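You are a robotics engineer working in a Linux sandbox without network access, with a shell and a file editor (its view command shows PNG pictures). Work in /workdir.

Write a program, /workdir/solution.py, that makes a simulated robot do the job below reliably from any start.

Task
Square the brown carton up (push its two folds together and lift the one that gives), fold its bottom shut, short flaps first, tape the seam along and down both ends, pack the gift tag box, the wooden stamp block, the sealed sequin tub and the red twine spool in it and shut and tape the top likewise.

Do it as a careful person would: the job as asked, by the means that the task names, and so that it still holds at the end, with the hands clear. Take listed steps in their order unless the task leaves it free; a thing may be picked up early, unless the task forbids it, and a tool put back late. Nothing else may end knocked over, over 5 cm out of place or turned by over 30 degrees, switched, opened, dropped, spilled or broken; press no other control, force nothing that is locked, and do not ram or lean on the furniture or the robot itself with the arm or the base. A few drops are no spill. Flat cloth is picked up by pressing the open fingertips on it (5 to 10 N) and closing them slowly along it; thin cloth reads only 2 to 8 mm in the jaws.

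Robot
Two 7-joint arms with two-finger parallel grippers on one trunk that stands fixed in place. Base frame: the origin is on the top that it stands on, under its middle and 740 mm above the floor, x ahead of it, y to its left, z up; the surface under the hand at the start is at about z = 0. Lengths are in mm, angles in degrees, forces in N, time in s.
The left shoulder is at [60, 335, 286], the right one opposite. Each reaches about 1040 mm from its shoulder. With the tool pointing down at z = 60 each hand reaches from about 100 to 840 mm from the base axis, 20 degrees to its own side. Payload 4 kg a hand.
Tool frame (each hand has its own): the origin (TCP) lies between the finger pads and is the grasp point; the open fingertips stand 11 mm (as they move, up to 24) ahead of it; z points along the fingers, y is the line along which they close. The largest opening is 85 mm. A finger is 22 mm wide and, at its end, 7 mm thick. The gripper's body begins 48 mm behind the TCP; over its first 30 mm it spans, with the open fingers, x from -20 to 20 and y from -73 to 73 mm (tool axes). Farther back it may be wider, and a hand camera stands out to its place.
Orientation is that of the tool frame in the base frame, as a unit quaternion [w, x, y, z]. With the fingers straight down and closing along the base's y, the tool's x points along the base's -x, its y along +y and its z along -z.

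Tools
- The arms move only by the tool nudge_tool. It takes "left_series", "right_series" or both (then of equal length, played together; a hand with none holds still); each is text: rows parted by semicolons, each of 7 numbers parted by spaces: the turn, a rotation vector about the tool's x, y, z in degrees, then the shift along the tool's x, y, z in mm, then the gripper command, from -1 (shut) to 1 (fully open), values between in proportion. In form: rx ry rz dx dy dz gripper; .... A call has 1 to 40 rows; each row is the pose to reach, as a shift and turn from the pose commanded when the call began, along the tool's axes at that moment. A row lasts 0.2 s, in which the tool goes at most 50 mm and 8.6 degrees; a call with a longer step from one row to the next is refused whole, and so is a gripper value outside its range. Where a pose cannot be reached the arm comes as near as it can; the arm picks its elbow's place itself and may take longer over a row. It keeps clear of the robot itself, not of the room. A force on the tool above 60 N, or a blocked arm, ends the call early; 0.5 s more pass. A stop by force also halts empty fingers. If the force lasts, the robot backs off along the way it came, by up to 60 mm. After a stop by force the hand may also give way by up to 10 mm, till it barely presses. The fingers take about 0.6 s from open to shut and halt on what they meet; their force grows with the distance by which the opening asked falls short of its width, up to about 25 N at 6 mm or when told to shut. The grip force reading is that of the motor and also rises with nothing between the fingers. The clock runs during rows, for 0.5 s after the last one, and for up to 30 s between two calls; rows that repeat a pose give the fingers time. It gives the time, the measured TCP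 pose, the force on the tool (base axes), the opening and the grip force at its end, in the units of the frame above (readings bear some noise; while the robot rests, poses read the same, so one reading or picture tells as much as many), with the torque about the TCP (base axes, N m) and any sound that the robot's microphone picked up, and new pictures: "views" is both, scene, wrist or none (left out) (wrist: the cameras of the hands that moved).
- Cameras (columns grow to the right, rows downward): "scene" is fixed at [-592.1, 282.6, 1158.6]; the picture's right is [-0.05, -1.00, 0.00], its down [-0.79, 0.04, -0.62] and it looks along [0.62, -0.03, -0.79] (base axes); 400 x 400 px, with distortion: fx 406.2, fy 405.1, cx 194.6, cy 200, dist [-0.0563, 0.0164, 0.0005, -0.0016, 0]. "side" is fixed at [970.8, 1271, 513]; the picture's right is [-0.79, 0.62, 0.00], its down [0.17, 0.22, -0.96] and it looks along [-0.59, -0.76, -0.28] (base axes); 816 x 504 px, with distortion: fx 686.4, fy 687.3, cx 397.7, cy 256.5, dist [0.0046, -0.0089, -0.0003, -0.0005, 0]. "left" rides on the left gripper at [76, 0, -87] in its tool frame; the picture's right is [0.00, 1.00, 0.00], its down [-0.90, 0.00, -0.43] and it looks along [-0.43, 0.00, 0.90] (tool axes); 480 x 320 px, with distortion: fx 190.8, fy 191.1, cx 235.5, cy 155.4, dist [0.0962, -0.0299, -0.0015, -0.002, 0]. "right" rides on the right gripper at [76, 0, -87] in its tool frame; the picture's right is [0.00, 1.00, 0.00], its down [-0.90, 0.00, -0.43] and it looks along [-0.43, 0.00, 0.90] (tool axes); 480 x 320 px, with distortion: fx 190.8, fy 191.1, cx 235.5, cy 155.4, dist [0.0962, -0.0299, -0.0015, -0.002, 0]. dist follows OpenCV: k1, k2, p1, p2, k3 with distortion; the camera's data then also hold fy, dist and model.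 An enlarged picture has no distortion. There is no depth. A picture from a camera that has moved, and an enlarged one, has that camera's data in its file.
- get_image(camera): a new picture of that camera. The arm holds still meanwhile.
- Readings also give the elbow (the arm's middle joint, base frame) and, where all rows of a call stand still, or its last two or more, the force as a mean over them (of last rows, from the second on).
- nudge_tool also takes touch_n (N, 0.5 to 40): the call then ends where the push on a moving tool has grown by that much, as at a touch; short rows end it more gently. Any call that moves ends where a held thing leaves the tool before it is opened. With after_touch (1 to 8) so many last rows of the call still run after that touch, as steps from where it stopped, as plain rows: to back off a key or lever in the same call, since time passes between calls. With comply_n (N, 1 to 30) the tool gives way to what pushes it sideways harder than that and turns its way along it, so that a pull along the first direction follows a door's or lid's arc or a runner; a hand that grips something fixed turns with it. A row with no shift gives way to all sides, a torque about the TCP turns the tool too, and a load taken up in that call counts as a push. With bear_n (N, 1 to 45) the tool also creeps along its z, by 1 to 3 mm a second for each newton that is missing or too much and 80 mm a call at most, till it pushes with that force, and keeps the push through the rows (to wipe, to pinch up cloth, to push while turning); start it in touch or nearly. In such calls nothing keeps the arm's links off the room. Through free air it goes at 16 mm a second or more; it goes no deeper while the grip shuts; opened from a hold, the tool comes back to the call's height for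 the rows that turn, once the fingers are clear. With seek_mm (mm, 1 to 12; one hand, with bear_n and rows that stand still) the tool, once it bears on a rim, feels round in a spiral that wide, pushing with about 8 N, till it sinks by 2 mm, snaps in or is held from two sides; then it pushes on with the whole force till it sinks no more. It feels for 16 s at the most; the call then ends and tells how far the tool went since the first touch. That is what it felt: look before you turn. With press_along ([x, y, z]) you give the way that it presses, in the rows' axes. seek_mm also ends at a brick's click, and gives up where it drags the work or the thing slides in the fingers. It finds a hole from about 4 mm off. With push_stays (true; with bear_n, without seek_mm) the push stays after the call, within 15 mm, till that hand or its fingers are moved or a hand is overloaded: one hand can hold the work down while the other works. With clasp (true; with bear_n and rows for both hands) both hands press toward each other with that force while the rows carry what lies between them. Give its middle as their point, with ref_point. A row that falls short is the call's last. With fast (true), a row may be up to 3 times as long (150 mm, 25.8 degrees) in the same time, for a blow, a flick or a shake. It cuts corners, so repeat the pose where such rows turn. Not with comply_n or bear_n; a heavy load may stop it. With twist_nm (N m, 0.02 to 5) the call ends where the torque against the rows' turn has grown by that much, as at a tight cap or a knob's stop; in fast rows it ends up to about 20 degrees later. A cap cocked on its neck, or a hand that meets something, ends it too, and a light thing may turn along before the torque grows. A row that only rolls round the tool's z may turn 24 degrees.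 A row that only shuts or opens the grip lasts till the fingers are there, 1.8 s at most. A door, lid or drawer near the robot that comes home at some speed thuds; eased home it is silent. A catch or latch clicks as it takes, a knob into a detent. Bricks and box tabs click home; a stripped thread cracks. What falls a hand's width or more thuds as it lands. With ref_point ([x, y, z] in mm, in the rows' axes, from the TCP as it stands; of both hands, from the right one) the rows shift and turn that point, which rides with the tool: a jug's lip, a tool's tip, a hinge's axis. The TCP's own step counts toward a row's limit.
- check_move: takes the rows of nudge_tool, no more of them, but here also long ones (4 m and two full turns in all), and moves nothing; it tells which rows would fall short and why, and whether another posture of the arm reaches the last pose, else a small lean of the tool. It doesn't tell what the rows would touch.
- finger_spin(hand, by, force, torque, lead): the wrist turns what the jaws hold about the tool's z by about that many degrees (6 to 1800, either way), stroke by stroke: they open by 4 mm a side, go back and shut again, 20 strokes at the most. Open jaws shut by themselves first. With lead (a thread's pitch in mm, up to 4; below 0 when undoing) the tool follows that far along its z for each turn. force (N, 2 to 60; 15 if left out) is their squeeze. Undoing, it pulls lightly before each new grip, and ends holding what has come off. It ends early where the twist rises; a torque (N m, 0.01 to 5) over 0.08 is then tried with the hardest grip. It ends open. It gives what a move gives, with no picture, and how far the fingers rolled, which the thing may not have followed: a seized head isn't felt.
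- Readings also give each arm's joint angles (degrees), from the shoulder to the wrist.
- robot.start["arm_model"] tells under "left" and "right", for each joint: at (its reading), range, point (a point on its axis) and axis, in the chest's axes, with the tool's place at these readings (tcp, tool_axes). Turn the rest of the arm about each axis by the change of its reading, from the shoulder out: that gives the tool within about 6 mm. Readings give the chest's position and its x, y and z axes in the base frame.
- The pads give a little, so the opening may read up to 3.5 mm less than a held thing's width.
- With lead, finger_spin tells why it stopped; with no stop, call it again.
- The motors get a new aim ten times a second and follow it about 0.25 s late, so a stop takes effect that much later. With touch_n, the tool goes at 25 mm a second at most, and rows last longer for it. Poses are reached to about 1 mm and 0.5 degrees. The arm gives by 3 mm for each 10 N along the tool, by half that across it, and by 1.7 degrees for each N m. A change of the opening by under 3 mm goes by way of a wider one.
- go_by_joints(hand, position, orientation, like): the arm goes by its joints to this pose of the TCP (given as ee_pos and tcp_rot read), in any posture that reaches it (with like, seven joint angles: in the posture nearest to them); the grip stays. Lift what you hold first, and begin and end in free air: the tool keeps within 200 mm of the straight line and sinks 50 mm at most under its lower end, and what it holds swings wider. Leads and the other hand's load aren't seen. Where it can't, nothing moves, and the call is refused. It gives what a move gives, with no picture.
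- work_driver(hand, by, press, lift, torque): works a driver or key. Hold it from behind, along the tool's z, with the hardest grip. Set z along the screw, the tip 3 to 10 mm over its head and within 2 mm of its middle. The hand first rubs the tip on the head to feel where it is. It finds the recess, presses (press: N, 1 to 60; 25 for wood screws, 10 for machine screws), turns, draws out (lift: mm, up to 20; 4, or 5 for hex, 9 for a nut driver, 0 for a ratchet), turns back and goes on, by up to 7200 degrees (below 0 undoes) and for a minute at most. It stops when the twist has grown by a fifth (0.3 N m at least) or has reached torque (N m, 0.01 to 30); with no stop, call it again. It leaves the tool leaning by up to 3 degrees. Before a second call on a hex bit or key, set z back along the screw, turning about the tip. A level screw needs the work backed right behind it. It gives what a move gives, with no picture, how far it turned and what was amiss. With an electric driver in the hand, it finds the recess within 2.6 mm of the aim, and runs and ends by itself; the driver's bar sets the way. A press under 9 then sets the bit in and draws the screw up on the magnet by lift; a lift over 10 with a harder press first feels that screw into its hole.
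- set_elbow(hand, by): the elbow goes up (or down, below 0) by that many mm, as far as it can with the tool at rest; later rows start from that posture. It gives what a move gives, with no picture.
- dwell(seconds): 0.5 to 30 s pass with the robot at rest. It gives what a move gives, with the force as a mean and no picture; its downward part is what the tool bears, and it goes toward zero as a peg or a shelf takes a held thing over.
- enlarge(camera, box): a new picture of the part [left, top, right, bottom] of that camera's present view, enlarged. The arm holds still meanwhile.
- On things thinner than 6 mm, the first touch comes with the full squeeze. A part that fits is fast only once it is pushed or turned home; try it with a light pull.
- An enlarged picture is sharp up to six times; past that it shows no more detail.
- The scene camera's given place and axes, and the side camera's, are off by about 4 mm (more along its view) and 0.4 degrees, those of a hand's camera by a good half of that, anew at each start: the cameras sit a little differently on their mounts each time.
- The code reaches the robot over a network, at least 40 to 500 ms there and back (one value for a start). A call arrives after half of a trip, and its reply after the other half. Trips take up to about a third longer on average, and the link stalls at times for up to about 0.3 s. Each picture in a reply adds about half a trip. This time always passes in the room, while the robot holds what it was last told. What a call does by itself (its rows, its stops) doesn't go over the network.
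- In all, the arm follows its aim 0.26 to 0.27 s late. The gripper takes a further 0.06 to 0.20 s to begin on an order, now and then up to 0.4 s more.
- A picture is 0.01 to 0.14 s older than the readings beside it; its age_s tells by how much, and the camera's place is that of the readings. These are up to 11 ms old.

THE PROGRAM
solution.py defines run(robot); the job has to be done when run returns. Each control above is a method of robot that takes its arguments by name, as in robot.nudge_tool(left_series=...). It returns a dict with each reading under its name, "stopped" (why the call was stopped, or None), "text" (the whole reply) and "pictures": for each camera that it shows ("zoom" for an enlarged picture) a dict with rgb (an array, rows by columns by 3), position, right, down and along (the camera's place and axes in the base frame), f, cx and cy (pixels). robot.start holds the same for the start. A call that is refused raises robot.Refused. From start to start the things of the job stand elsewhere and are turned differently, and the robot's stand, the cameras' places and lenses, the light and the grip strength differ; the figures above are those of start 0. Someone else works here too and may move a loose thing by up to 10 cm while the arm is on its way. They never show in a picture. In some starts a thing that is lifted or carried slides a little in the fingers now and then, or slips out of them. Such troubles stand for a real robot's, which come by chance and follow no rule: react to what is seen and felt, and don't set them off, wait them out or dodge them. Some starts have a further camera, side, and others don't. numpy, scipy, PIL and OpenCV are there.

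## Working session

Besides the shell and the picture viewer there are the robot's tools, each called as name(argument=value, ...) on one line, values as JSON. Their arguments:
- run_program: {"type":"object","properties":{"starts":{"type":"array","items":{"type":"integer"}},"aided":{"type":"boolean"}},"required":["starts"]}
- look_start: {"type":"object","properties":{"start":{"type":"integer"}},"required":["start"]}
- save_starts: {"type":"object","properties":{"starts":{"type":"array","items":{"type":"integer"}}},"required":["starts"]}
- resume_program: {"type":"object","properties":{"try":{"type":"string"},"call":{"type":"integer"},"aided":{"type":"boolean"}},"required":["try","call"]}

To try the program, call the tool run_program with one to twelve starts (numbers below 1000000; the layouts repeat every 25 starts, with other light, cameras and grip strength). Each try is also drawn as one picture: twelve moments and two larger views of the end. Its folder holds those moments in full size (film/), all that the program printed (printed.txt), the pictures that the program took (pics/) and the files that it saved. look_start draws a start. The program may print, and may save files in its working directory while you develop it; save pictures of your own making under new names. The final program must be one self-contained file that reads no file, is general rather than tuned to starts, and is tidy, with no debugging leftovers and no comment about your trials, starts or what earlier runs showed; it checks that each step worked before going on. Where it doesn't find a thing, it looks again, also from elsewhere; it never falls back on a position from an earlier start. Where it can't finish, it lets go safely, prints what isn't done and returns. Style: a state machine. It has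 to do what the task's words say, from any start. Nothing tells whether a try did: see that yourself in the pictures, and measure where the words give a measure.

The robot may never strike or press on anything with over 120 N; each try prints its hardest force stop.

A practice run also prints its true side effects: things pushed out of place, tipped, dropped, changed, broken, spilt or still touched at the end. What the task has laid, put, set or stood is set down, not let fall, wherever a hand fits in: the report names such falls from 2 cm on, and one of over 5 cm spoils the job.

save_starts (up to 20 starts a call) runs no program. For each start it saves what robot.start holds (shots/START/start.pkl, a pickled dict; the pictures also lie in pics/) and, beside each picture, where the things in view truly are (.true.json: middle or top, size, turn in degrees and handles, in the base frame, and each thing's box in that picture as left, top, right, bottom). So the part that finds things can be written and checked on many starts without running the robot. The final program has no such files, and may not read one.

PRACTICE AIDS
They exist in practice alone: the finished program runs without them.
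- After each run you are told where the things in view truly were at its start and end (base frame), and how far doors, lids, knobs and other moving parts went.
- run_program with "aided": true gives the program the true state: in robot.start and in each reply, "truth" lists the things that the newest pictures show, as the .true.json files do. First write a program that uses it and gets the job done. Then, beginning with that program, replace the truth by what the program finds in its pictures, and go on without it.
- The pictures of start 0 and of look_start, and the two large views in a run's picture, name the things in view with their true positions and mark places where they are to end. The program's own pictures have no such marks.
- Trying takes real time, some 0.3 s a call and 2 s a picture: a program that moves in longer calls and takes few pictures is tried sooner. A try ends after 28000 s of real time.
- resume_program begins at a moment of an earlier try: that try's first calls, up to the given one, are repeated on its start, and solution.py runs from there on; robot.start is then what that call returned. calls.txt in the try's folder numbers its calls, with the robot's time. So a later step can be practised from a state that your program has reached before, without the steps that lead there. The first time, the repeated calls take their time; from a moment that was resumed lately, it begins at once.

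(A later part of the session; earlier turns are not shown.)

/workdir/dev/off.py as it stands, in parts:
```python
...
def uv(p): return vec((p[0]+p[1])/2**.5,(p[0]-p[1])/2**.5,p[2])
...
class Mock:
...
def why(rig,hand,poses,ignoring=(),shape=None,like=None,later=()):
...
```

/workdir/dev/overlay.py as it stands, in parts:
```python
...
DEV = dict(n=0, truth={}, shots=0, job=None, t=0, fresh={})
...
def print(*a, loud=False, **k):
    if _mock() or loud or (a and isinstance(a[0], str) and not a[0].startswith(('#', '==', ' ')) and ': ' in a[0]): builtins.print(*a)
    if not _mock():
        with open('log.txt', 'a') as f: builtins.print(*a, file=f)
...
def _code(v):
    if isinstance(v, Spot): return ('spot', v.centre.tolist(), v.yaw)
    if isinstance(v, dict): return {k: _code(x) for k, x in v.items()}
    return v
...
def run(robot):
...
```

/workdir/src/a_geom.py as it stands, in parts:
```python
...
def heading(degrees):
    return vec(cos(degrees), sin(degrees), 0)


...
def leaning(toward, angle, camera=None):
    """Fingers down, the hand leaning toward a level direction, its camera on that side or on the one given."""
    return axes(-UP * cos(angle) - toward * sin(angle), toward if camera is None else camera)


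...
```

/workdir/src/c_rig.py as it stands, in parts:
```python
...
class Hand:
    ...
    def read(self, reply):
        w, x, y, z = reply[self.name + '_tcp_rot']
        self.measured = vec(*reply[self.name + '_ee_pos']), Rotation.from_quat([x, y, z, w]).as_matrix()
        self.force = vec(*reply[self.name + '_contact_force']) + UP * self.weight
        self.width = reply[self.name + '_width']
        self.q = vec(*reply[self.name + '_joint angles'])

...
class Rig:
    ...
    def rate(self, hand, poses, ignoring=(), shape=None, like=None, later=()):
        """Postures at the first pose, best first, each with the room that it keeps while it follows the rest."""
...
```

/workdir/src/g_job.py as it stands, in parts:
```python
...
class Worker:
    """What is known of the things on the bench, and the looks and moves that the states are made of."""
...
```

```bash
cd /workdir; sed -n 441,871p src/g_job.py
```

```text
        print('Not done:', '; '.join(steps_left))

    def finish(self):
        self.rest(self.left)
        self.rest(self.right)
        print('The carton is packed, shut and taped.')

    # ------------------------------------------------------------------ states: getting ready

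    def survey(self):
        """Finds the bench, then the leaflet, the flat carton and the tray on it."""
        left, feet = self.left, vec(self.left.chain.base, self.right.chain.base)
        self.furnish()
        self.rise(left, max(0, 380 - left.pose[0][2]))
        if not self.bench:
            views = self.views_of(feet[0] + vec(220, 30, 0), 600, left, 120)
            self.bench = self.look('bench', views, lambda sight: find_bench(sight, feet)).spot
            self.furnish()
        middle = self.bench.moved(np.mean(BENCH[0]), np.mean(BENCH[1]))
        views = self.views_of(middle.at(y=90), 520, left, middle.yaw + 90) + self.views_round((-640, -400))
        seen = {}

        def find(sight):
            for name, finder in (('leaflet', find_leaflet), ('carton', find_sleeve)):
                seen[name] = seen.get(name) or finder(sight, middle, 330)
            return all(seen.values())

        self.look('leaflet and the carton', views, find)
        self.leaflet, self.carton = seen['leaflet'].spot, seen['carton'].spot
        self.leaflet_goal = leaflet_place(self.leaflet)
        self.furnish()
        return 'review'

    def shift_leaflet(self):
        """Pinches the leaflet's board and slides it to where it leaves room for the work."""
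        rig, leaflet, goal = self.rig, self.leaflet, self.leaflet_goal
        choices = [[(grip[0] - grip[1][:, 2] * 70, grip[1], 44), grip, end, shifted(end, end[1][:, 2] * -70)]
                   for grip, end in zip(leaflet_grips(leaflet), leaflet_grips(goal))]
        options = [(hand, rig.best(hand, choices, least=4, ignoring=('leaflet', 'other arm')))
                   for hand in (self.right, self.left)]
        hand, number = next((option for option in options if option[1] is not None), (None, None))
        if hand is None:
            raise NoWay('no hand can take hold of the leaflet')
        _, grip, end, away = choices[number]
        self.reach(hand, choices[number], ignoring=('leaflet',))
        if rig.go(hand, grip, touch_n=3):
            raise Trouble('the fingers land on the leaflet')
        rig.grip(hand, SHUT)
        print('board', hand.width, hand.force)
        rig.go(hand, end, mm=6, deg=2)
        print('board', hand.width, hand.force)
        rig.grip(hand, 44)
        rig.go(hand, away, mm=15)
        self.leaflet = goal
        self.furnish()
        self.look_at_leaflet()
        return 'review'

    def seek_gun(self):
        first = self.bench.local(self.gun_rest.centre)[:2] if self.gun_rest else (BENCH[0][0], 0)
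        self.gun = self.look('tape gun', self.views_round(first), find_gun).spot
        self.furnish()
        return 'review'

    def clear_tray(self):
        """Slides the tray out of the way of the work, until it is seen to be."""
        tray = self.look_at_tray(ITEMS)
        self.tray_home = self.tray_home or tray
        goal = self.floor.parking(tray, self.carton)
        if goal.near(tray, 25, 8):
            return 'place_flat'
        self.slide_tray(goal)
        return 'clear_tray'

    def place_flat(self):
        """Slides the flat carton to where there is room to open it, until it is seen to be there."""
        flat = self.look_at_sleeve((0, 30, 55, 80) if self.opened > 8 else (0,))
        if self.leaflet_in_way():
            return 'shift_leaflet'
        goal = self.floor.flat_place()
        if self.opened > 8 or flat.near(goal, 18, 4) and apart(flat.outline(*FLAT), self.floor.leaflet) > 5:
            return 'square_up'
        way = self.floor.way(FLAT, flat, goal, [self.tray.outline(*TRAY)])
        points = (-60, 0), (-160, 0), (20, 0), (70, 0), (0, -70), (0, 70), (70, -70), (-160, -70), (-160, 70)
        self.drag((self.right, self.left), way, [(x, y, 8) for x, y in points])
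        return 'place_flat'

    # ------------------------------------------------------------------ states: the carton

    def square_up(self):
        """Pushes the folds together, lifts the one that gives and folds the carton past square, as it springs back."""
        rig, left, right, flat = self.rig, self.left, self.right, self.carton
        slide = np.clip(flat.local(STATION.at(x=55))[0], -135, 0)
        ajar = self.opened * (self.opened > 8)
        route = [(ajar, 0, 0), (40, 0, 0), (58, 20, .2 * slide), (90, 38, .4 * slide), (FOLD_PAST, FOLD_PAST - 88, slide)]
        route[1:] = [stage for stage in route[1:] if stage[0] > ajar + 5]
        lowering = [fold_poses(flat, 116, tipped, slide)[0] for tipped in sweep(34, 1, 3)]
        outline_poses = [fold_poses(flat, *stage) for stage in route]
        for hand, side, poses in zip((left, right), (1, -1), zip(*outline_poses)):
            ahead = [*poses, *lowering[-1:] * (hand is left)]
            rig.travel(hand, [shifted(poses[0], flat.x * side * 14 + UP * 130), *ahead], ignoring=('other arm',))
        start = outline_poses[0]
        self.feel_bench(left, shifted(start[0], flat.x * 14))
        if ajar:
            rig.go(right, shifted(start[1], flat.x * -14), mm=15)
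        else:
            self.feel_bench(right, shifted(start[1], flat.x * -14))
        rig.go(left, shifted(left.pose, flat.x * -14), mm=6)
        if not rig.go(right, shifted(right.pose, flat.x * 40), touch_n=2 if ajar else 6):
            raise Trouble('the fingertips do not meet the fold')
        flat, self.opened = flat.moved(x=BITE), 45

        def follow(*corners):
            stages = np.concatenate([np.linspace(a, b, int(np.abs(np.subtract(b, a)).max() / 4) + 2)[1:]
                                     for a, b in zip(corners, corners[1:])])
            rig.move(dict(zip((left, right), zip(*[fold_poses(flat, *stage, BITE) for stage in stages]))))

        if not ajar:
            low = right.pose
            rig.go(right, *[low] * 10, shifted(low, UP * 54), mm=3, bear_n=33, press_along=(flat.x @ low[1]).tolist())
            follow((22, 0, 0), route[1])
            if -right.force @ flat.x > 24:
                raise Trouble('the fold did not give')
            del route[0]
        self.carton = flat.moved(x=slide / 2)
        follow(*route)
        if -right.force @ flat.x < 3:
            raise Trouble('the carton has slipped from between the hands')
        rig.wait(6)
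        follow(route[-1], (116, 36, slide))
        lowering = [shifted(pose, flat.x * BITE) for pose in lowering]
        rig.move({left: lowering, right: steps(right.pose, shifted(right.pose, flat.x * -50), len(lowering))})
        rig.go(left, shifted(left.pose, flat.x * 25 + UP * 15), shifted(left.pose, flat.x * 60 + UP * 180), mm=25)
        self.carton = flat.moved(x=slide)
        return 'check_square'

    def check_square(self):
        self.rig.scenery['carton'] = carton_solids(self.carton, 'tube')
        sleeve = self.look_at_sleeve((88, 60))
        print('opened', self.opened)
        if self.opened < 75:
            return 'square_up'
        self.carton, self.stance = sleeve.moved(x=-SHORT_WALL / 2 * cos(self.opened)), 'tube'
        self.done.append('square')
        self.furnish()
        return 'roll'

    def roll(self):
        """Turns the carton on by a quarter turn about its length."""
        stances = list(STANCES)
        after = stances[stances.index(self.stance) + 1]
        former, self.former = (self.stance, (90,) * 4 if self.stance == 'bottom up' else (0,) * 4), (after, (0,) * 4)
        self.carry_carton(after)
        self.stance, self.flaps, self.former = after, (0,) * 4, former
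        self.furnish()
        return 'review'

    def centre_carton(self):
        self.carry_carton(self.stance)
        self.furnish()
        return 'review'

    def splay_long(self):
        """Bends the long flaps outward a little, so that the short ones pass between them."""
        carton, middle = self.carton, STANCES[self.stance][0]
        for hand, side, angle in zip((self.left, self.right), (1, -1), self.flaps[2:]):
            choices = [edge_poses(carton, middle, side, x * side, leaning(heading(carton.yaw + lean), 12 * side,
                                                                         camera=heading(carton.yaw + camera)), angle, -12)
                       for x, lean, camera in itertools.product((30, 60), (0, 60), (90, -90))]
            above, *poses = self.rig.choose(hand, [[shifted(poses[0], UP * 40), *poses] for poses in choices],
                                            ignoring=('carton', 'other arm'), enough=12)
            self.reach(hand, [above, *poses], ignoring=('carton',))
            self.draw_flap(hand, poses)
            self.rise(hand, 50)
        self.look_at_carton()
        return 'fold_short'

    def fold_short(self):
        """Folds both short flaps in at once, so that the carton stays where it is."""
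        rig, hands = self.rig, (self.left, self.right)
        carton, middle, last = self.carton, STANCES[self.stance][0], SHORT_FLAP_PAST[self.stance]
        paths = {}
        for hand, side in zip(hands, (1, -1)):
            choices = [short_flap_poses(carton, middle, side, spin, last) for spin in (0, 45, -45, 90, -90)]
            choices = [[shifted(poses[0], UP * 70), *poses] for poses in choices]
            paths[hand] = rig.choose(hand, choices, ignoring=('carton', 'other arm'))
            rig.travel(hand, paths[hand], ignoring=('carton', 'other arm'))
        jammed = rig.move(paths, mm=20, touch_n=12)
        if not jammed:
            rig.wait(7)
            self.flaps = (81, 81, *self.flaps[2:])
        rig.move({hand: [shifted(hand.pose, UP * 50 + carton.x * side * 15), shifted(hand.pose, UP * 120 + carton.x * side * 90)]
                  for hand, side in zip(hands, (1, -1))}, mm=20)
        if jammed:
            self.look_at_carton()
        return 'splay_long' if jammed else 'review'

    def fold_long(self):
        """The left hand holds the short flaps down till the right has folded a long flap over them; then the other."""
        rig, left, right = self.rig, self.left, self.right
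        carton, middle, back = self.carton, STANCES[self.stance][0], self.flaps[3]
        standing = back < 35
        if standing:
            above, astride = astride_pose(carton, middle, 105), astride_pose(carton, middle, -10)
            self.reach(left, [above, astride], ignoring=('carton',))
            rig.go(left, astride_pose(carton, middle, 45))
            rig.go(left, astride, mm=10)
        choices = []
        for x, lean, camera in itertools.product((-55, -75), (-115, -150), (-90, 90)):
            orientation = leaning(heading(carton.yaw + lean), 16, camera=heading(carton.yaw + camera))
            edge = edge_poses(carton, middle, -1, x, orientation, back, 42) if standing else []
            over = long_flap_poses(carton, middle, -1, x, orientation, 55 if standing else 35, 68)
            choices.append([shifted([*edge, *over][0], UP * 40), *edge, *over])
        poses = rig.choose(right, choices, ignoring=('carton',), enough=12)
        rig.travel(right, poses, ignoring=('carton', 'other arm'))
        if standing:
            self.draw_flap(right, poses[1:-4])
        rig.go(right, *poses[-4 if standing else 1:], mm=6)
        self.flaps = (*self.flaps[:3], 53)
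        if standing:
            self.rise(left, 115)
        x = carton.local(right.pose[0] + right.pose[1][:, 2] * tip_reach(SHUT))[0]
        rig.go(right, *long_flap_poses(carton, middle, -1, x, right.pose[1], 70, 92))
        self.press(right, -UP, 12, 2)
        front = long_flap_poses(carton, middle, 1, -5, leaning(carton.x, 25), min(self.flaps[2], 45) - 26, 92)
        rig.travel(left, [shifted(front[0], UP * 55), *front], ignoring=('carton', 'other arm'))
        rig.go(left, *front, mm=20)
        self.flaps = 81, 81, 53, 53
        self.press(left, -UP, 8, 2)
        rig.wait(5)
        rig.move({hand: [shifted(hand.pose, UP * 30 + carton.y * side * 25),
                         shifted(hand.pose, UP * 100 + (carton.x * 50 + carton.y * 25) * side)]
                  for hand, side in ((left, 1), (right, -1))}, mm=20)
        return 'review'

    # ------------------------------------------------------------------ states: taping

    def stroke_tilt(self):
        """How far back the tape gun has to tilt for the left arm to run it over the carton, or None if it cannot."""
        strokes = [stroke_poses(self.carton, STANCES[self.stance][0] + LID, tilt) for tilt in range(9)]
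        return self.rig.best(self.left, strokes, enough=9, least=0, ignoring=('carton', 'other arm'), like=STROKE_POSTURES,
                             shape=np.r_[hand_balls(HANDLE), GUN_IN_HAND])

    def take_gun(self):
        """The left hand takes the tape gun up; the right one brings it over if it lies too far off."""
        if self.stroke_tilt() is None:
            return 'centre_carton'
        if norm(self.gun.centre - self.left.chain.base) > 680:
            return 'bring_gun'
        self.look_at_gun(self.left)
        self.lift_gun(self.left)
        return 'hold_seam'

    def bring_gun(self):
        others = [STATION.outline((-170, 170), (-130, 150)), self.tray.outline(*TRAY)]
        self.look_at_gun(self.right)
        self.lift_gun(self.right)
        self.lay_gun(self.right, self.floor.nearest_free(GUN, HANDOVER, others))
        return 'take_gun'

    def hold_seam(self):
        """The left hand brings the gun to the carton, and the right one presses both long flaps down."""
        rig, hand = self.rig, self.right
        carton, lid = self.look_at_carton(), STANCES[self.stance][0] + LID
        self.tilt = self.stroke_tilt()
        if self.tilt is None:
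            return 'put_gun_down'
        stroke = stroke_poses(carton, lid, self.tilt)
        print('tilt', self.tilt)
        self.reach(self.left, stroke, ignoring=('carton',), like=STROKE_POSTURES)
        poses = [seam_pose(carton, lid + 100, OPEN), seam_pose(carton, lid, 30), aside_pose(carton, lid + 25),
                 aside_pose(carton, lid)]
        later = [self.left.chain.swept(self.left.q, stroke[:-1], self.left.shape())]
        rig.travel(hand, poses, ignoring=('carton', 'other arm'), later=later)
        rig.go(hand, seam_pose(carton, lid + 55, OPEN))
        rig.go(hand, *[seam_pose(carton, lid + height, opening)
                       for height, opening in zip(np.linspace(50, -4, 12), np.linspace(OPEN, 34, 12))])
        self.hold_down(hand, 24)
        return 'tape'

    def tape(self):
        """Runs the gun up one end wall, along the seam and down the other end wall, and cuts the tape."""
        rig, left, right, carton = self.rig, self.left, self.right, self.carton
        lid = STANCES[self.stance][0] + LID
        wall, top = HALF_LENGTH + ROLLER_RADIUS, lid + ROLLER_RADIUS

        def roller(*points, **options):
            return rig.go(left, *[roller_pose(carton, *point, self.tilt) for point in points], **options)

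        rig.heard.clear()
        roller((-wall - 14, lid - TAIL, -30))
        if not roller((-wall + 16, lid - TAIL, -30), touch_n=3):
            raise Trouble('the roller does not meet the carton')
        near = (left.pose[0] - roller_pose(carton, 0, lid - TAIL, -30, self.tilt)[0]) @ carton.x
        touch = near
        near += self.press(left, carton.x, 8, .8)
        print('wall', touch, near)
        roller((near, lid - 5, -30), (near, top, -26), (near + 9, top, -22), mm=5, deg=2)
        top -= self.press(left, -UP, 10, 3.5)
        roller((-65, top, -10), mm=5, deg=2)
        print('top', top - lid, rig.heard)
        if 'rip' not in rig.heard:
            raise Trouble('the tape does not take')

        rig.go(right, shifted(right.measured, UP * 25), (*aside_pose(carton, lid + 25)[:2], right.opening))
        rig.grip(right, SHUT)
        rig.go(right, aside_pose(carton, lid - 6), mm=8)
        self.hold_down(right, 24)

        far = near + 2 * wall - 6
        roller((0, top, 0), mm=8, deg=3)
        rig.elbow_to(left, STROKE_ELBOW)
        roller((50, top, 10), (far - 14, top, 40), mm=8, deg=3)
        roller((far - 3, top, 45), (far, lid, 48), (far - 3, lid - 8, 48), mm=4, deg=3)
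        far -= 3
        far -= self.press(left, -carton.x, 9, .9)
        print('far', far, rig.heard)
        roller((far, lid - TAIL, 48), mm=5)
        roller((far + 3, lid - TAIL, 32), deg=3)
        roller((far + 45, lid - 35, 35), (far + 70, lid + 50, 35), mm=20)
        print(rig.heard)
        rig.go(right, shifted(right.pose, UP * 25), shifted(right.pose, UP * 80 - carton.x * 70))
        self.flaps, self.strokes = (81, 81, 90, 90), self.strokes + 1
        return 'put_gun_down'

    def put_gun_down(self):
        self.lay_gun(self.left if self.left.load is GUN_IN_HAND else self.right, self.gun_rest)
        return 'check_tape' if self.strokes else 'review'

    def check_tape(self):
        """Looks at each end of the carton: the tape has to lie along the seam and down the end wall."""
        carton, lid = self.look_at_carton(), STANCES[self.stance][0] + LID
        sound = min(self.flaps[2:]) > 75
        for hand, side in ((self.left, 1), (self.right, -1)):
            corner = carton.at(side * HALF_LENGTH, 0, lid)
            seam = carton.place([(side * x, 0, lid + 2) for x in range(0, 105, 8)])
            tail = carton.place([(side * (HALF_LENGTH + 2), 0, lid - down) for down in range(8, 37, 4)])
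            poses = [view_from(corner, distance, carton.yaw + 90 - side * turn, lean)
                     for lean, turn, distance in itertools.product((30, 20), (90, 65, 115), (250, 200))]
            sight = self.look('end of the carton', [(hand, corner, poses)], lambda sight: sight)
            print('taped', side, [taped(sight, points, carton.y * 48) for points in (seam, tail)])
            sound = sound and all(taped(sight, points, carton.y * 48) for points in (seam, tail))
        if not sound:
            print(f'check_tape: the tape is not seen all along the {SHUTTING[self.stance]} seam and down its ends')
        if sound or self.strokes > 2 and min(self.flaps[2:]) > 75:
            self.done.append(SHUTTING[self.stance])
            self.strokes = 0
        return 'review'

    # ------------------------------------------------------------------ states: packing and tidying

    def pick(self):
        """Takes the next thing up from the tray."""
        rig, hand, item = self.rig, self.left, self.to_pack()[0]
        guess = self.items.get(item.name, self.tray)
        views = self.views_of(guess.at(z=item.size[2]), 260, hand) + self.views_round(self.bench.local(guess.centre)[:2])
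        spot = self.items[item.name] = self.look(item.name, views, lambda sight: find_item(sight, item, guess, 200)).spot
        self.furnish()
        opening, names = item.size[1] + 16, tuple(self.items)
        others = [solid for name in ('carton', *names) if name != item.name for solid in rig.scenery[name]]
        facing = bearing(packing_poses(self.carton, item)[0][1][:, 0])
        sides = sorted(spot.yaw + np.arange(0, 360, item.symmetry or 30), key=lambda side: abs(wrap(side - facing)))
        grips = [(*item.grip(Spot(spot.centre, side), TRAY_FLOOR), opening) for side in sides]
        grips.sort(key=lambda grip: -min(8, hand_room(grip, opening, others)) // 2)
        above, grip = rig.choose(hand, [[shifted(grip, UP * 110), grip] for grip in grips], ignoring=names, enough=12)
        self.reach(hand, [above, grip], ignoring=names)
        seen = find_item(rig.sight(hand), item, spot)
        if not seen or not seen.spot.near(spot, 8):
            return 'pick'
        grip = shifted(grip, (seen.spot.centre - spot.centre) * .7)
        rig.go(hand, shifted(grip, UP * 55))
        if rig.go(hand, grip, touch_n=6) and hand.pose[0][2] > grip[0][2] + 7:
            raise Trouble(f'the fingers land on something beside the {item.name}')
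        rig.grip(hand, SHUT)
        print('width', hand.width)
        if abs(hand.width - item.size[1]) > 6:
            raise Trouble(f'the {item.name} is not in the fingers')
        hand.load = item.in_hand()
        del self.items[item.name]
        self.furnish()
        rig.go(hand, above[:2], mm=25)
        return 'stow'

    def stow(self):
        """Sets the thing that the left hand holds down in the carton."""
        rig, hand, item = self.rig, self.left, self.to_pack()[0]
        over, inside, near, down = packing_poses(self.carton, item)
        self.reach(hand, [over, inside, near, down], ignoring=('carton',), shape=hand_balls(item.size[1]))
        if rig.go(hand, inside, near, touch_n=6):
            rig.go(hand, over, mm=25)
            self.look_at_carton()
            return 'stow'
        touched = rig.go(hand, shifted(down, UP * -14), touch_n=4)
        print('set', touched, hand.measured[0][2] - down[0][2])
        if not touched or abs(hand.width - item.size[1]) > 6:
            raise Trouble(f'the {item.name} does not come to stand')
        hand.load = None
        rig.grip(hand, item.size[1] + 12)
        rig.go(hand, shifted(hand.pose, UP * 45), inside, over, mm=25)
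        self.done.append(item.name)
        return 'review'

    def return_gun(self):
        """The right hand takes the tape gun home if it is not there."""
        if not self.gun.near(self.gun_home, 30, 15):
            hand = self.right if norm(self.gun_home.centre - self.left.chain.base) > 680 else self.left
            self.look_at_gun(hand)
            self.lift_gun(hand)
            self.lay_gun(hand, self.gun_home)
        return 'make_way'

    def make_way(self):
        """Slides the finished carton off the tray's own place, until it is seen to be."""
        carton, tray = self.look_at_carton(), self.tray.outline(*TRAY)
        goal = self.floor.nearest_free(STANDING, carton, [hull(np.r_[tray, self.tray_home.outline(*TRAY)])])
        if goal.near(carton, 8, 8):
            return 'return_tray'
        way = self.floor.way(STANDING, carton, goal, [tray, *self.floor.posts])
        self.drag((self.left, self.right), way, [(x, 0, 2 * LID + 3) for x in (0, 40, -40)])
        return 'make_way'

    def return_tray(self):
        if self.look_at_tray([]).near(self.tray_home, 15, 8):
            self.done.append('tidy')
            return 'finish'
        self.slide_tray(self.tray_home)
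        return 'return_tray'


def run(robot):
    Job(robot).run()
```

```bash
cd /workdir; cat dev/overlay.py dev/build.py dev/dry.py dev/dr.sh dev/log.sh dev/vis.py dev/mock.py; nproc
```

```text
# ================================================================ development overlay
import pickle, os, time
from PIL import Image
np.set_printoptions(precision=1, suppress=True, linewidth=170)
DEV = dict(n=0, truth={}, shots=0, job=None, t=0, fresh={})
import builtins
def print(*a, loud=False, **k):
    if _mock() or loud or (a and isinstance(a[0], str) and not a[0].startswith(('#', '==', ' ')) and ': ' in a[0]): builtins.print(*a)
    if not _mock():
        with open('log.txt', 'a') as f: builtins.print(*a, file=f)
def uv(p): return vec((p[0]+p[1])/2**.5,(p[0]-p[1])/2**.5,p[2])
def _note(r):
    if r.get('truth'): DEV['fresh']={t['name']:t for t in r['truth']}; DEV['truth'].update(DEV['fresh'])
_call = Rig.call
def call(self, control, **k):
    DEV['n'] += 1
    r = _call(self, control, **k); _note(r); DEV['t'] = r.get('t', DEV['t'])
    if control == 'get_image' and not _mock():
        h = getattr(self, k['camera']); j = DEV['job']
        pickle.dump(dict(kind=DEV['entered'][-1], view=r['pictures'][h.name], truth=DEV['fresh'], all=DEV['truth'], hand=h.name, pose=h.measured, width=h.width, slips=list(h.eye.slips),
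                         args={k: _code(v) for k, v in vars(j).items() if k not in ('rig', 'left', 'right')}), open('w%03d_%s.pkl' % (DEV['n'], DEV['entered'][-1]), 'wb'))
    if control in ('nudge_tool', 'go_by_joints', 'dwell', 'set_elbow') and VERBOSE:
        extra = ' | '.join(l for l in r['text'].split('\n') if l and not l.startswith(('t:', 'left_', 'right_', 'chest', 'pictures', 'left joints', 'right joints', 'hardest', 'stops so')))
        extra = extra.replace('the force on the tool changed by as much as was asked', 'touch').split('; the commanded')[0] + (' heard' + extra.split('heard')[1] if 'heard' in extra and '; the commanded' in extra else '')
        for h in (self.left, self.right):
            if h.name + '_series' in k or k.get('hand') == h.name or control == 'dwell':
                print('#%d t%.0f %s %s' % (DEV['n'], DEV['t'], control[0], h.name[0]), uv(h.measured[0]), 'F', uv(h.force), 'w%.0f' % h.width, np.round(h.q).astype(int), 'oF %s' % uv(o.force) if norm((o := self.left if h is self.right else self.right).force) > 2.5 and o.name + '_series' not in k else '', extra[:200]); extra = ''
    return r
Rig.call = call
def _code(v):
    if isinstance(v, Spot): return ('spot', v.centre.tolist(), v.yaw)
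    if isinstance(v, dict): return {k: _code(x) for k, x in v.items()}
    return v
def _decode(v):
    if isinstance(v, tuple) and v and isinstance(v[0], str) and v[0] == 'spot': return Spot(v[1], v[2])
    if isinstance(v, dict): return {k: _decode(x) for k, x in v.items()}
    return v
def brief():
    out = []
    for n, t in sorted(DEV['fresh'].items()):
        if 'now' in t:
            if abs(t['now']) > 1.5 and 'back wall' not in n and 'right wall' not in n: out.append('%s=%g' % (n.replace('brown carton ', '').replace(' flap', '').replace('bottom', 'B').replace('top', 'T'), t['now']))
        elif n == 'brown carton': out.append('carton %s yaw %d tilt %d' % (np.round(uv(t['centre'])).astype(int).tolist(), t['yaw'], t['tilt']))
    print('    truth:', ', '.join(out))
def snap(name, P=None, size=520, cam=None):
    job = DEV['job']; rig = job.rig
    if _mock(): return
    cams = DEV['cams']; cam = cam if cam in cams else 'side' if 'side' in cams else 'scene'; c = cams[cam]
    P = STATION.at(z=130) if P is None else P
    d = P - c['position']; z = d @ c['along']; u = vec(c['cx'] + c['f'] * (d @ c['right']) / z, c['cy'] + c['f'] * (d @ c['down']) / z)
    H, W = {'scene': (400, 400), 'side': (504, 816)}[cam]; r = min(size / 2 * c['f'] / z, H / 2); a = W / H
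    u = np.clip(u, [r * a, r], [W - r * a, H - r])
    p = rig.call('enlarge', camera=cam, box=[int(x) for x in (u[0] - r * a, u[1] - r, u[0] + r * a, u[1] + r)])['pictures']['zoom']
    Image.fromarray(p['rgb']).save('s%03d_%s.png' % (DEV['n'], name)); brief()
_enter = Job.enter
def enter(self, state):
    DEV['job'] = self
    memory = dict(state=state, n=DEV['n'], truth=DEV['truth'], job={k: _code(v) for k, v in vars(self).items() if k not in ('rig', 'left', 'right', 'floor')},
                  slips={h.name: h.eye.slips for h in (self.left, self.right)}, hands={h.name: (h.pose, h.opening, h.load, h.weight) for h in (self.left, self.right)})
    if not _mock(): pickle.dump(memory, open('mem%03d_%s.pkl' % (DEV['n'], state), 'wb'))
    print('== %s at call %d, t %.0f cpu %.0f' % (state, DEV['n'], DEV['t'], time.process_time()))
    DEV['entered'] = DEV.get('entered', []) + [state]
    if STOP and DEV['entered'].count(STOP[0]) >= STOP[1]:
        snap('end')
        return None
    if state == 'recover':
        DEV['troubles'] = DEV.get('troubles', 0) + 1; snap('trouble')
        if DEV['troubles'] >= TRIES: return None
    return _enter(self, state)
Job.enter = enter
def _spot(name, turn=0):
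    t = DEV['truth'][name]; return Spot(t['centre'], t['yaw'] + turn)
def _mock(): return DEV.get('mock', False)
def _diff(a, name, turn=0, period=360):
    if name not in DEV['fresh']: return ''
    t = DEV['truth'][name]; b = Spot(t['handles'][0], t['yaw']) if 'gun' in name or 'dispenser' in name else _spot(name, turn)
    return 'err %s' % np.r_[b.local(a.centre)[:2], wrap(a.yaw - b.yaw, period or 1)]
_look = Worker.look
def look(self, what, views, find):
    n = DEV['n']; found = r = _look(self, what, views, find); stance = None
    if isinstance(r, tuple): r, stance = r
    if isinstance(r, Match) and not _mock():
        e = ''
        if stance and 'brown carton' in DEV['fresh']:
            t = DEV['truth']['brown carton']; s = Spot(t['centre'], r.spot.yaw + wrap(t['yaw'] - r.spot.yaw, 180))
            s = s.moved(-75 * cos(DEV['truth'].get('brown carton left wall', {}).get('now', 90)), {'bottom up': -77, 'upright': 77}.get(stance, 0))
            e = 'err %s' % np.r_[s.local(r.spot.centre)[:2], wrap(r.spot.yaw - s.yaw)]
        elif what == 'carton': e = _diff(r.spot, 'brown carton', 180)
        elif what == 'tray': e = _diff(r.spot, 'order tray', 0, 180)
        elif what == 'leaflet': e = _diff(r.spot, 'carton leaflet', 180)
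        elif what == 'tape gun': e = ''.join(_diff(r.spot, n) for n in DEV['fresh'] if 'gun' in n or 'dispenser' in n)
        elif what in DEV['fresh']: e = _diff(r.spot, what, 0, next(i for i in ITEMS if i.name == what).symmetry)
        print('    seen', what, stance or '', uv(r.spot.centre)[:2], 'yaw %.1f' % r.spot.yaw, r.shape if len(r.shape) else '', 'share %.2f n %d' % (r.share, r.count), e)
        if what == 'carton': brief()
    return found
Worker.look = look
def run(robot):
    DEV['mock'] = type(robot).__name__ == 'Mock'
    if RESUME:
        start, memory = pickle.loads(bytes.fromhex(RESUME)); robot.start.setdefault('arm_model', start['arm_model'])
        DEV['cams'] = start['pictures']
    else:
        DEV['cams'] = robot.start['pictures']
        if not _mock(): pickle.dump(dict(arm_model=robot.start['arm_model'], pictures={k: {a: b for a, b in c.items() if a != 'rgb'} for k, c in robot.start['pictures'].items()}), open('start.pkl', 'wb'))
    _note(robot.start); job = DEV['job'] = Job(robot); state = 'survey'
    if RESUME:
        vars(job).update(_decode(memory['job'])); DEV['n'] = memory['n']; DEV['truth'] = memory['truth']; state = STATE or memory['state']
        for h in (job.left, job.right):
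            h.pose, h.opening, h.load, h.weight = memory['hands'][h.name]; h.read(robot.start)
            if h.weight: h.load = GUN_IN_HAND
            h.eye.slips = memory.get('slips', {}).get(h.name, h.eye.slips)
        job.leaflet_goal = job.leaflet_goal or job.leaflet
        if job.stance != 'flat' and 'square' not in job.done: job.done.insert(0, 'square')
        job.furnish()
    if 'SETUP' in globals(): state = SETUP(job) or state
    job.run(state)
    print('== over at call %d, t %.0f' % (DEV['n'], DEV['t']), DEV['entered'][-1], loud=True)
#!/usr/bin/env python3
"""build.py [final] [truth] [quiet] [tries=N] [stop=state[:n]] [from=RUN:CALL] [extra=file]"""
import sys, glob, pickle, os, py_compile
os.chdir('/workdir'); A = dict((a.split('=') + [True])[:2] for a in sys.argv[1:])
text = ''.join(open(f).read() for f in sorted(glob.glob('src/[a-z]_*.py')))
if 'final' not in A:
    resume = ''
    if 'from' in A:
        run, call = A['from'].split(':'); d = glob.glob('runs/%s*' % run)[0]; m = sorted(glob.glob('%s/mem%03d_*.pkl' % (d, int(call))), key=os.path.getmtime)[-1]
        n = d.split('start')[1]; st = [f for f in sorted(glob.glob('runs/*_start%s/start.pkl' % n))][-1]
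        resume = pickle.dumps((pickle.load(open(st, 'rb')), pickle.load(open(m, 'rb')))).hex(); print(m)
    stop = (A['stop'].split(':') + [1])[:2] if 'stop' in A else None
    if stop: stop[1] = int(stop[1])
    text += '\nSTATE = %r' % A.get('state')
    text += '\nTRUTH, VERBOSE, TRIES, STOP = %r, %r, %d, %r\nRESUME = %r\n' % ('truth' in A, 'quiet' not in A, int(A.get('tries', 99)), stop, resume) + open('dev/overlay.py').read()
    if 'extra' in A: text += open(A['extra']).read()
open('solution.py', 'w').write(text); py_compile.compile('solution.py', doraise=True)
exec(open('/workdir/dev/off.py').read())
TRUTH,VERBOSE,TRIES,STOP,RESUME,STATE=True,'-v' in sys.argv,2,None,'',None
exec(compile(open('/workdir/dev/overlay.py').read(),'overlay','exec'))
import io, contextlib, types
def M(spot,*shape): return types.SimpleNamespace(spot=spot,shape=shape,share=1,worth=1,count=1)
J=lambda: DEV['job']; S=lambda: DEV['entered'][-1]
Rig.sight=lambda s,h: 1; Worker.mind_leaflet=lambda s,x: None; Eye.sight=lambda *a: None
find_bench=lambda s,f: M(true_bench(DEV['truth'],DEV['i']))
find_leaflet=lambda s,g,r=0: M(J().leaflet or _spot('carton leaflet',180))
find_sleeve=lambda s,g,r=0,angles=(0,): M(J().carton or _spot('brown carton',180),angles[0])
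find_tray=lambda s,g=None: M(g or _spot('order tray'))
find_item=lambda s,it,g,r=0: M(J().items.get(it.name) or _spot(it.name))
def find_gun(s,g=None):
    if g: return M(g)
    g=pickle.load(open('/workdir/dev/guns.pkl','rb')).get(DEV['i'])
    return M(Spot(*g) if g else Spot((90, -565), 0) if J().bench.yaw > 70 else Spot((-213, -23), -45))
find_carton=lambda s,g,st,fl: M(g,*fl)
find_tilt=lambda *a: 0
taped=lambda *a: True
_move=Rig.move
def move(self,paths,mm=45,deg=8,**o):
    job=J()
    if 'touch_n' in o and (S() in ('clear_tray','return_tray','shift_leaflet','pick','roll','centre_carton','fold_short','recover') or 'gun' in S() or S()=='stow' and o['touch_n']==6): return _move(self,paths,mm,deg)
    if 'touch_n' in o:
        h,(p,)=next(iter(paths.items())); share={'tape':.5,'square_up':.35}.get(S(),.7); self.heard.append('rip')
        _move(self,{h:[(h.pose[0]+(p[0]-h.pose[0])*share,p[1])]},mm,deg); h.width=job.to_pack()[0].size[1] if S()=='stow' else h.width; return True
    if 'push_stays' in o: job.right.force=UP*24; return False
    if 'press_along' in o:
        h=job.right; _move(self,{h:[shifted(h.pose,UP*54+job.carton.x*15)]}); return False
    r=_move(self,paths,mm,deg)
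    if S() in('roll','centre_carton'): job.left.force=job.carton.x*8; job.right.force=-job.carton.x*8
    if S()=='square_up': job.right.force=-job.carton.x*8
    return r
Rig.move=move
Worker.press=lambda *a: 0.
_grip=Rig.grip
def grip(self,h,o):
    _grip(self,h,o)
    if o==0 and 'gun' in S(): h.width=21
    if o==0 and 'tray' in S(): h.width=3
    if o==0 and S()=='pick': h.width=J().to_pack()[0].size[1]
Rig.grip=grip
LOG=[]
_travel=Rig.travel
def travel(self,h,poses,**k):
    t=self.robot.t; c=self.robot.calls; r=self.rate(h,poses,**k); room=max((x[1] for x in r),default=-99)
    w=why(self,h,poses,k.get('ignoring',()),k.get('shape'),k.get('like'),k.get('later',())) if room<7 else ''
    try: _travel(self,h,poses,**k)
    finally:
        if w or self.robot.t-t>22 or '-a' in sys.argv: LOG.append('   %s %s room %.0f t %.0f calls %d %s'%(S(),h.name,room,self.robot.t-t,self.robot.calls-c,w))
Rig.travel=travel
for i in [int(a) for a in sys.argv[1:] if a.isdigit()]:
    DEV.update(i=i,n=0,truth={},entered=[],troubles=0); LOG.clear(); t=time.time(); out=io.StringIO()
    with contextlib.redirect_stdout(sys.stdout if VERBOSE else out): run(Mock(i))
    L=out.getvalue().split('\n'); j=DEV['job']
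    print(i,'cpu %.0f'%(time.time()-t),[l for l in L if ': ' in l and 'truth' not in l or '== over' in l or 'short by' in l or l.startswith('tilt') and 'spin' not in l]); print('\n'.join(LOG),flush=True)
#!/bin/bash
# dr.sh [flags] layouts... : dry runs on two cores
cd /workdir; F=(); L=(); for a in "$@"; do [[ $a == -* ]] && F+=($a) || L+=($a); done
export OMP_NUM_THREADS=1 OPENBLAS_NUM_THREADS=1
printf '%s\n' "${L[@]}" | xargs -P2 -I{} sh -c "timeout 280 python3 dev/dry.py {} ${F[*]} > /tmp/dry{}.txt 2>&1"
for i in "${L[@]}"; do cut -c1-260 /tmp/dry$i.txt; done
#!/bin/bash
# log.sh [dir] [n]: the last n lines of a log, without the elbow moves
d=${1:-$(ls -d /workdir/runs/* | tail -1)}; [ -d "$d" ] || d=/workdir/runs/$d
grep -v '^#[0-9]* t[0-9]* g ' $d/log.txt | sed 's/  */ /g; s/\[ /[/g; s/ \]/]/g; s/stopped in row/row/; s/ (\(left\|right\) hand)//' | tail -n ${2:-60} | cut -c1-150
exec(open('/workdir/dev/off.py').read())
from PIL import Image, ImageDraw
def views(kind, pat='0[4-9]*'):
    out=[]
    for f in sorted(glob.glob('/workdir/runs/%s/v*_%s.pkl'%(pat,kind))):
        v=pickle.load(open(f,'rb')); v['file']=f; v['tag']=f.split('/')[-2].replace('_start','s')+':'+f.split('/')[-1][1:4]
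        v['args']={k:(Spot(x[1],x[2]) if isinstance(x,tuple) and x[0]=='spot' else x) for k,x in v['args'].items()}; out.append(v)
    return out
def sheet(ims,tags=None,cols=4,scale=1,out='/workdir/dev/m.png'):
    ims=[Image.fromarray(np.uint8(np.clip(i,0,255))).convert('RGB') for i in ims]
    if scale!=1: ims=[i.resize((int(i.width*scale),int(i.height*scale)),Image.LANCZOS) for i in ims]
    w=max(i.width for i in ims); h=max(i.height for i in ims); W=Image.new('RGB',(w*min(cols,len(ims)),h*-(-len(ims)//cols)))
    for k,i in enumerate(ims):
        W.paste(i,(k%cols*w,k//cols*h))
        if tags: d=ImageDraw.Draw(W); d.rectangle((k%cols*w,k//cols*h,k%cols*w+6*len(tags[k])+4,k//cols*h+12),fill='black'); d.text((k%cols*w+2,k//cols*h),tags[k],fill='yellow')
    W.save(out)
import warnings; warnings.simplefilter('ignore')
def sp(t,turn=0): return Spot(t['centre'],t['yaw']+turn)
def draw(s,parts,spot,im=None,c=(0,0,255)):
    im=np.ascontiguousarray(np.clip(s.rgb*170,0,255).astype(np.uint8)) if im is None else im
    if spot is not None:
        o=Outline(s,parts,spot,4)
        for x,y in np.round(s.pixels(o.points(parts,spot))).astype(int):
            if 0<=x<im.shape[1] and 0<=y<im.shape[0]: im[y,x:x+2]=c
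    return im
def err(a,b,period=360): return np.r_[b.local(a.centre)[:2],wrap(a.yaw-b.yaw,period)]
def report(name,R):
    ok=[r for r in R if r[1] is not None]; E=np.array([r[2] for r in ok])
    print(name,'found %d/%d'%(len(ok),len(R)),'mean',np.median(E,0),'p90',np.percentile(abs(E),90,axis=0),'max',abs(E).max(0),'share p10/50',np.percentile([r[1].share*100 for r in ok],[10,50]).round(),'doubt p90',np.percentile([r[1].doubt[:3] for r in ok],90,axis=0))
    print('   missing',[r[0] for r in R if r[1] is None][:14]); print('   off',[(r[0],r[2].round().astype(int).tolist(),round(r[1].share,2)) for r in ok if abs(r[2][:2]).max()>7 or abs(r[2][2])>5][:10])
rng=np.random.default_rng(0)
def jitter(s,mm,deg): return s.moved(*rng.uniform(-mm,mm,2)*.7,rng.uniform(-deg,deg))
CAM=np.array([(0,1,0),(-cos(25.5),0,-sin(25.5)),(-sin(25.5),0,cos(25.5))]).T
def eye_sight(view):
    s=Sight(view); R=s.axes@CAM.T; return Eye().sight(view,(s.position-R@HAND_CAMERA,R),85)
def true_carton(v):
    t=v['all']['brown carton']; guess=v['args']['guess']; s=Spot(t['centre'], guess.yaw + wrap(t['yaw'] - guess.yaw, 180))
    return s.moved(-75*cos(v['all'].get('brown carton left wall', {}).get('now', 90)), {'bottom up': -77, 'upright': 77}.get(v['args']['stance'], 0))
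def flaps(v):
    w='bottom' if v['args']['stance'] in('bottom up',) else 'top'
    return [v['all'].get('brown carton %s %s flap'%(n,w),{}).get('now',0) for n in ('left','right','front','back')]
import sys, json, glob, pickle, time
sys.path.insert(0,'/workdir')
import numpy as np
class Mock:
    """kinematic stand-in for offline planning checks"""
    class Refused(Exception): pass
    def __init__(s, i, S):
        s.S=S; s.start=pickle.load(open(f'/workdir/shots/{i}/start.pkl','rb'))
        T={}
        for f in glob.glob(f'/workdir/shots/{i}/pics/*.true.json'):
            for t in json.load(open(f))['things']: T[t['name']]=t
        s.start['truth']=list(T.values()); s.ch={n:S.Chain(s.start,n) for n in('left','right')}
        s.q={n:np.array(s.start[n+'_joint angles'],float) for n in s.ch}; s.w={n:85. for n in s.ch}; s.t=0
    def reply(s,**k):
        r=dict(t=s.t,stopped=None,text='',pictures={},**k)
        for n in s.ch:
            p,R,P,A=s.ch[n].fk(s.q[n])
            r.update({n+'_ee_pos':p[0].tolist(),n+'_tcp_rot':s.S.R_to_quat(R[0]),n+'_contact_force':[0,0,0],n+'_ft_torque':[0,0,0],n+'_width':s.w[n],n+'_finger_force':0,n+'_joint angles':s.q[n].tolist(),n+'_elbow':P[0,3].tolist()})
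        return r
    def nudge_tool(s,**k):
        for n in s.ch:
            if n+'_series' in k:
                p0,R0=[x[0] for x in s.ch[n].fk(s.q[n])[:2]]
                rows=k[n+'_series'].split(';')
                for row in rows:
                    v=np.array(row.split(),float)
                    q,ok=s.ch[n].ik(p0+R0@v[3:6],R0@s.S.Rot.from_rotvec(np.radians(v[:3])).as_matrix(),s.q[n]); s.q[n]=q[0]; s.w[n]=(v[6]+1)*42.5
        s.t+=.2*len(rows)+.7
        return s.reply()
    def go_by_joints(s,hand,position,orientation,like=None):
        s.q[hand]=s.ch[hand].ik(np.array(position),s.S.quat_to_R(orientation),np.array(like))[0][0]; s.t+=2
        return s.reply()
    def dwell(s,seconds): return s.reply()
    def get_image(s,camera):
        r=s.reply(); r['pictures']={camera:s.start['pictures'][camera]}; return r
    def enlarge(s,camera,box):
        r=s.reply(); r['pictures']={'zoom':s.start['pictures'][camera]}; return r
if __name__=='__main__':
    import os, solution as S
    os.chdir('/tmp'); t=time.time(); S.run(Mock(int(sys.argv[1]),S)); print('cpu',time.time()-t)
2
```

```bash
cd /workdir; cat dev/off.py; ls runs | tail -20; tail -12 /tmp/dry22.txt | cut -c1-300
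```

```text
import sys, glob, json, pickle, time
for _f in sorted(glob.glob('/workdir/src/[a-z]_*.py')): exec(compile(open(_f).read(), _f, 'exec'))
np.set_printoptions(precision=1, suppress=True, linewidth=170)
def xy(u,v,z=0): return vec((u+v)/2**.5,(u-v)/2**.5,z)
def uv(p): return vec((p[0]+p[1])/2**.5,(p[0]-p[1])/2**.5,p[2])
def start(i): return pickle.load(open(f'/workdir/shots/{i}/start.pkl','rb'))
def things(i):
    T={}
    for f in glob.glob(f'/workdir/shots/{i}/pics/*.true.json'):
        for t in json.load(open(f))['things']: T[t['name']]=t
    return T
class Mock:
    class Refused(Exception): pass
    def __init__(s, i):
        s.start=start(i); s.start['truth']=list(things(i).values()); s.ch={n:Chain(s.start,n) for n in('left','right')}
        s.q={n:vec(*s.start[n+'_joint angles']) for n in s.ch}; s.w={n:85. for n in s.ch}; s.t=0; s.mock=True; s.calls=0
    def reply(s,**k):
        r=dict(t=s.t,stopped=None,text='',pictures={}); r.update(k); s.calls+=1
        for n in s.ch:
            p,R,P,A=s.ch[n].forward(s.q[n]); x,y,z,w=Rotation.from_matrix(R[0]).as_quat()
            r.update({n+'_ee_pos':p[0].tolist(),n+'_tcp_rot':[w,x,y,z],n+'_contact_force':[0,0,0],n+'_ft_torque':[0,0,0],n+'_width':s.w[n],n+'_finger_force':0,n+'_joint angles':s.q[n].tolist()})
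        return r
    def nudge_tool(s,**k):
        text=''
        for n in s.ch:
            if n+'_series' in k:
                p0,R0=[x[0] for x in s.ch[n].forward(s.q[n])[:2]]; rows=k[n+'_series'].split(';')
                for row in rows:
                    v=np.array(row.split(),float)
                    q,ok=s.ch[n].follow((p0+R0@v[3:6],R0@Rotation.from_rotvec(np.radians(v[:3])).as_matrix()),s.q[n],14); s.q[n]=q[0]; s.w[n]=(v[6]+1)*42.5
                    if not ok[0] or s.ch[n].slack(q)[0]<-3: text='short by 20 mm and 0 degrees '+n+str(np.round(q[0]))
        s.t+=.2*len(rows)+.7
        if text: print(text)
        return s.reply(text=text)
    def go_by_joints(s,hand,position,orientation,like=None):
        w,x,y,z=orientation; s.q[hand]=s.ch[hand].follow((vec(*position),Rotation.from_quat([x,y,z,w]).as_matrix()),vec(*like),12)[0][0]; s.t+=2
        return s.reply()
    def set_elbow(s,hand,by):
        ch=s.ch[hand]; p,R,P,A=ch.forward(s.q[hand]); pose=(p[0],R[0]); z=P[0,3,2]+by
        for _ in range(60):
            _,_,P,A=ch.forward(s.q[hand]); J=np.c_[np.cross(A[0],pose[0]-P[0])/300,A[0]].T; n=np.linalg.svd(J)[2][-1]*2
            c=[ch.follow(pose,s.q[hand]+k*n,3)[0][0] for k in (1,-1,0)]; s.q[hand]=min(c,key=lambda q:abs(ch.forward(q)[2][0,3,2]-z)+1e3*(ch.slack(q)<0))
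        return s.reply()
    def dwell(s,seconds): s.t+=seconds; return s.reply()
    def get_image(s,camera): return s.reply(pictures={camera:s.start['pictures'][camera]})
    def enlarge(s,camera,box): return s.reply(pictures={'zoom':s.start['pictures'][camera]})
def true_bench(T,i=0): return Spot((-58,460),90) if T['order tray']['centre'][1]<300 else Spot(xy(858,-250),45).moved(*{5:(-50,48),7:(-50,0),22:(-45,60)}.get(i%25,(0,0)))
def mock_rig(i):
    rig=Rig(Mock(i)); T=things(i); t=T['carton leaflet']
    rig.scenery={'room':room_solids(true_bench(T)),'leaflet':leaflet_solids(Spot(t['centre'],t['yaw']+180))}
    return rig
def why(rig,hand,poses,ignoring=(),shape=None,like=None,later=()):
    r=rig.rate(hand,poses,ignoring,shape,like,later)
    if not r: return 'none'
    q,room=max(r,key=lambda x:x[1]); q0=q; ch=hand.chain; obs=rig.obstacles(hand,('bench',*ignoring))+list(later); worst=(1e9,)
    if shape is None: shape=hand.shape(max((p[2] for p in poses if len(p)>2),default=None))
    tr=track(poses)
    for k,p in enumerate(tr):
        q,_=ch.follow(p,q,5); G=ch.gaps(q,shape,obs)[:,0]; o,b=np.unravel_index(G.argmin(),G.shape)
        worst=min(worst,(G.min(),([x.name for x in obs]+['own'])[o]+' ball %d step %d/%d'%(b,k,len(tr))))
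        j=np.minimum(q-ch.limits[:,0],ch.limits[:,1]-q)[0]*[1,1,1,4,1,1,1]; worst=min(worst,(j.min()*2.5,'joint %d step %d/%d'%(j.argmin()+1,k,len(tr))))
    return '%.0f %s %s'%(room,worst[1],np.round(q0).astype(int))
def load_mem(run,call):
    d=glob.glob('/workdir/runs/%s*'%run)[0]; m=pickle.load(open(sorted(glob.glob(d+'/mem%03d_*.pkl'%call))[-1],'rb')); i=int(d.split('start')[1])%25
    def dec(v):
        if isinstance(v,tuple) and v and isinstance(v[0],str) and v[0]=='spot': return Spot(v[1],v[2])
        if isinstance(v,dict): return {k:dec(x) for k,x in v.items()}
        return v
    job=Job(Mock(i)); vars(job).update(dec(m['job'])); job.furnish(); return job,m
def setq(job,l=None,r=None):
    for h,q in ((job.left,l),(job.right,r)):
        if q is not None: job.rig.robot.q[h.name]=vec(*q)
    job.rig.call('dwell',seconds=1)
    for h in (job.left,job.right): h.pose=h.measured
def nearest(job,h,n=4):
    obs=job.rig.obstacles(h); G=h.chain.gaps(h.q,h.shape(),obs)[:,0]
    return sorted((round(g.min()),([o.name for o in obs]+['own'])[k],int(g.argmin())) for k,g in enumerate(G))[:n]
062_start104
062_start105
062_start106
062_start108
062_start116
062_start122
062_start123
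063_start100
063_start101
063_start103
063_start104
063_start106
063_start107
063_start111
063_start112
063_start115
063_start119
063_start122
063_start123
064_start122
22 cpu 63 ['tilt 0', 'hold_seam: no free way for the left arm', 'tilt 0', 'hold_seam: no free way for the left arm', '== over at call 179, t 409 recover']
   hold_seam left room -26 t 0 calls 0 -26 other arm ball 25 step 9/11 [ -10  -77  -37  121  -34   76 -150]
   recover left room -20 t 0 calls 0 -20 other arm ball 18 step 0/1 [ 143   37  142  108  -35   94 -125]
   hold_seam left room -26 t 0 calls 0 -26 other arm ball 25 step 9/11 [ -10  -77  -37  121  -34   76 -150]
```

```bash
cd /workdir; cat > /tmp/d22.py <<'E'
import sys
src=open('/workdir/dev/dry.py').read().split("for i in [int(a)")[0]
exec(src)
_rest=Worker.rest
def rest(self,hand,later=()):
    r=_rest(self,hand,later)
    if S()=='hold_seam':
        builtins.print('rest',hand.name,r,np.round(hand.q),uv(hand.pose[0]),file=sys.stderr)
        if not r:
            for side,d,h in RESTS[hand.name]:
                builtins.print(side,d,h,[why(self.rig,hand,[(hand.chain.base+heading(side)*d+UP*h,leaning(heading(s),0))],later=later)[:30] for s in (0,90,180,270)],file=sys.stderr)
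            pickle.dump((dict((k,_code(v)) for k,v in vars(self).items() if k not in('rig','left','right')),self.left.q,self.right.q),open('/tmp/st22.pkl','wb'))
            sys.exit()
    return r
Worker.rest=rest
_reach=Worker.reach
def reach(self,hand,poses,ignoring=(),sight=None,**o):
    if S()=='hold_seam':
        a,t=(self.rig.rate(hand,poses,(*ignoring,*m),**o) for m in (['other arm'],[]))
        builtins.print('reach',hand.name,[round(x[1]) for x in a[:4]],[round(x[1]) for x in t[:4]],uv(self.right.pose[0]),file=sys.stderr)
    return _reach(self,hand,poses,ignoring,sight,**o)
Worker.reach=reach
DEV.update(i=22,n=0,truth={},entered=[],troubles=0)
with contextlib.redirect_stdout(io.StringIO()): run(Mock(22))
E
timeout 280 python3 /tmp/d22.py 2>&1 | cut -c1-220 | head -40
```

```text
reach right [36, 34, 34, 33] [36, 34, 34, 33] [292.1  78.2 305.9]
reach left [46, 44, 27] [-26, -26, -26] [369.   44.7 460.3]
rest right False [-102.  -37. -136.   31.  148. -103.   13.] [369.   44.7 460.3]
83 410 320 ['none', 'none', 'none', 'none']
62 300 400 ['-21 shelf ball 16 step 0/1 [ -', '-21 shelf ball 16 step 0/1 [ -', '-20 shelf ball 16 step 0/1 [ -', '-21 shelf ball 16 step 0/1 [ -']
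20 300 400 ['-22 wall ball 26 step 0/1 [ -9', '-22 shelf ball 17 step 0/1 [-9', '-22 shelf ball 17 step 0/1 [ -', '-22 wall ball 27 step 0/1 [ -9']
-45 300 400 ['none', 'none', 'none', 'none']
-80 350 400 ['none', 'none', 'none', 'none']
```

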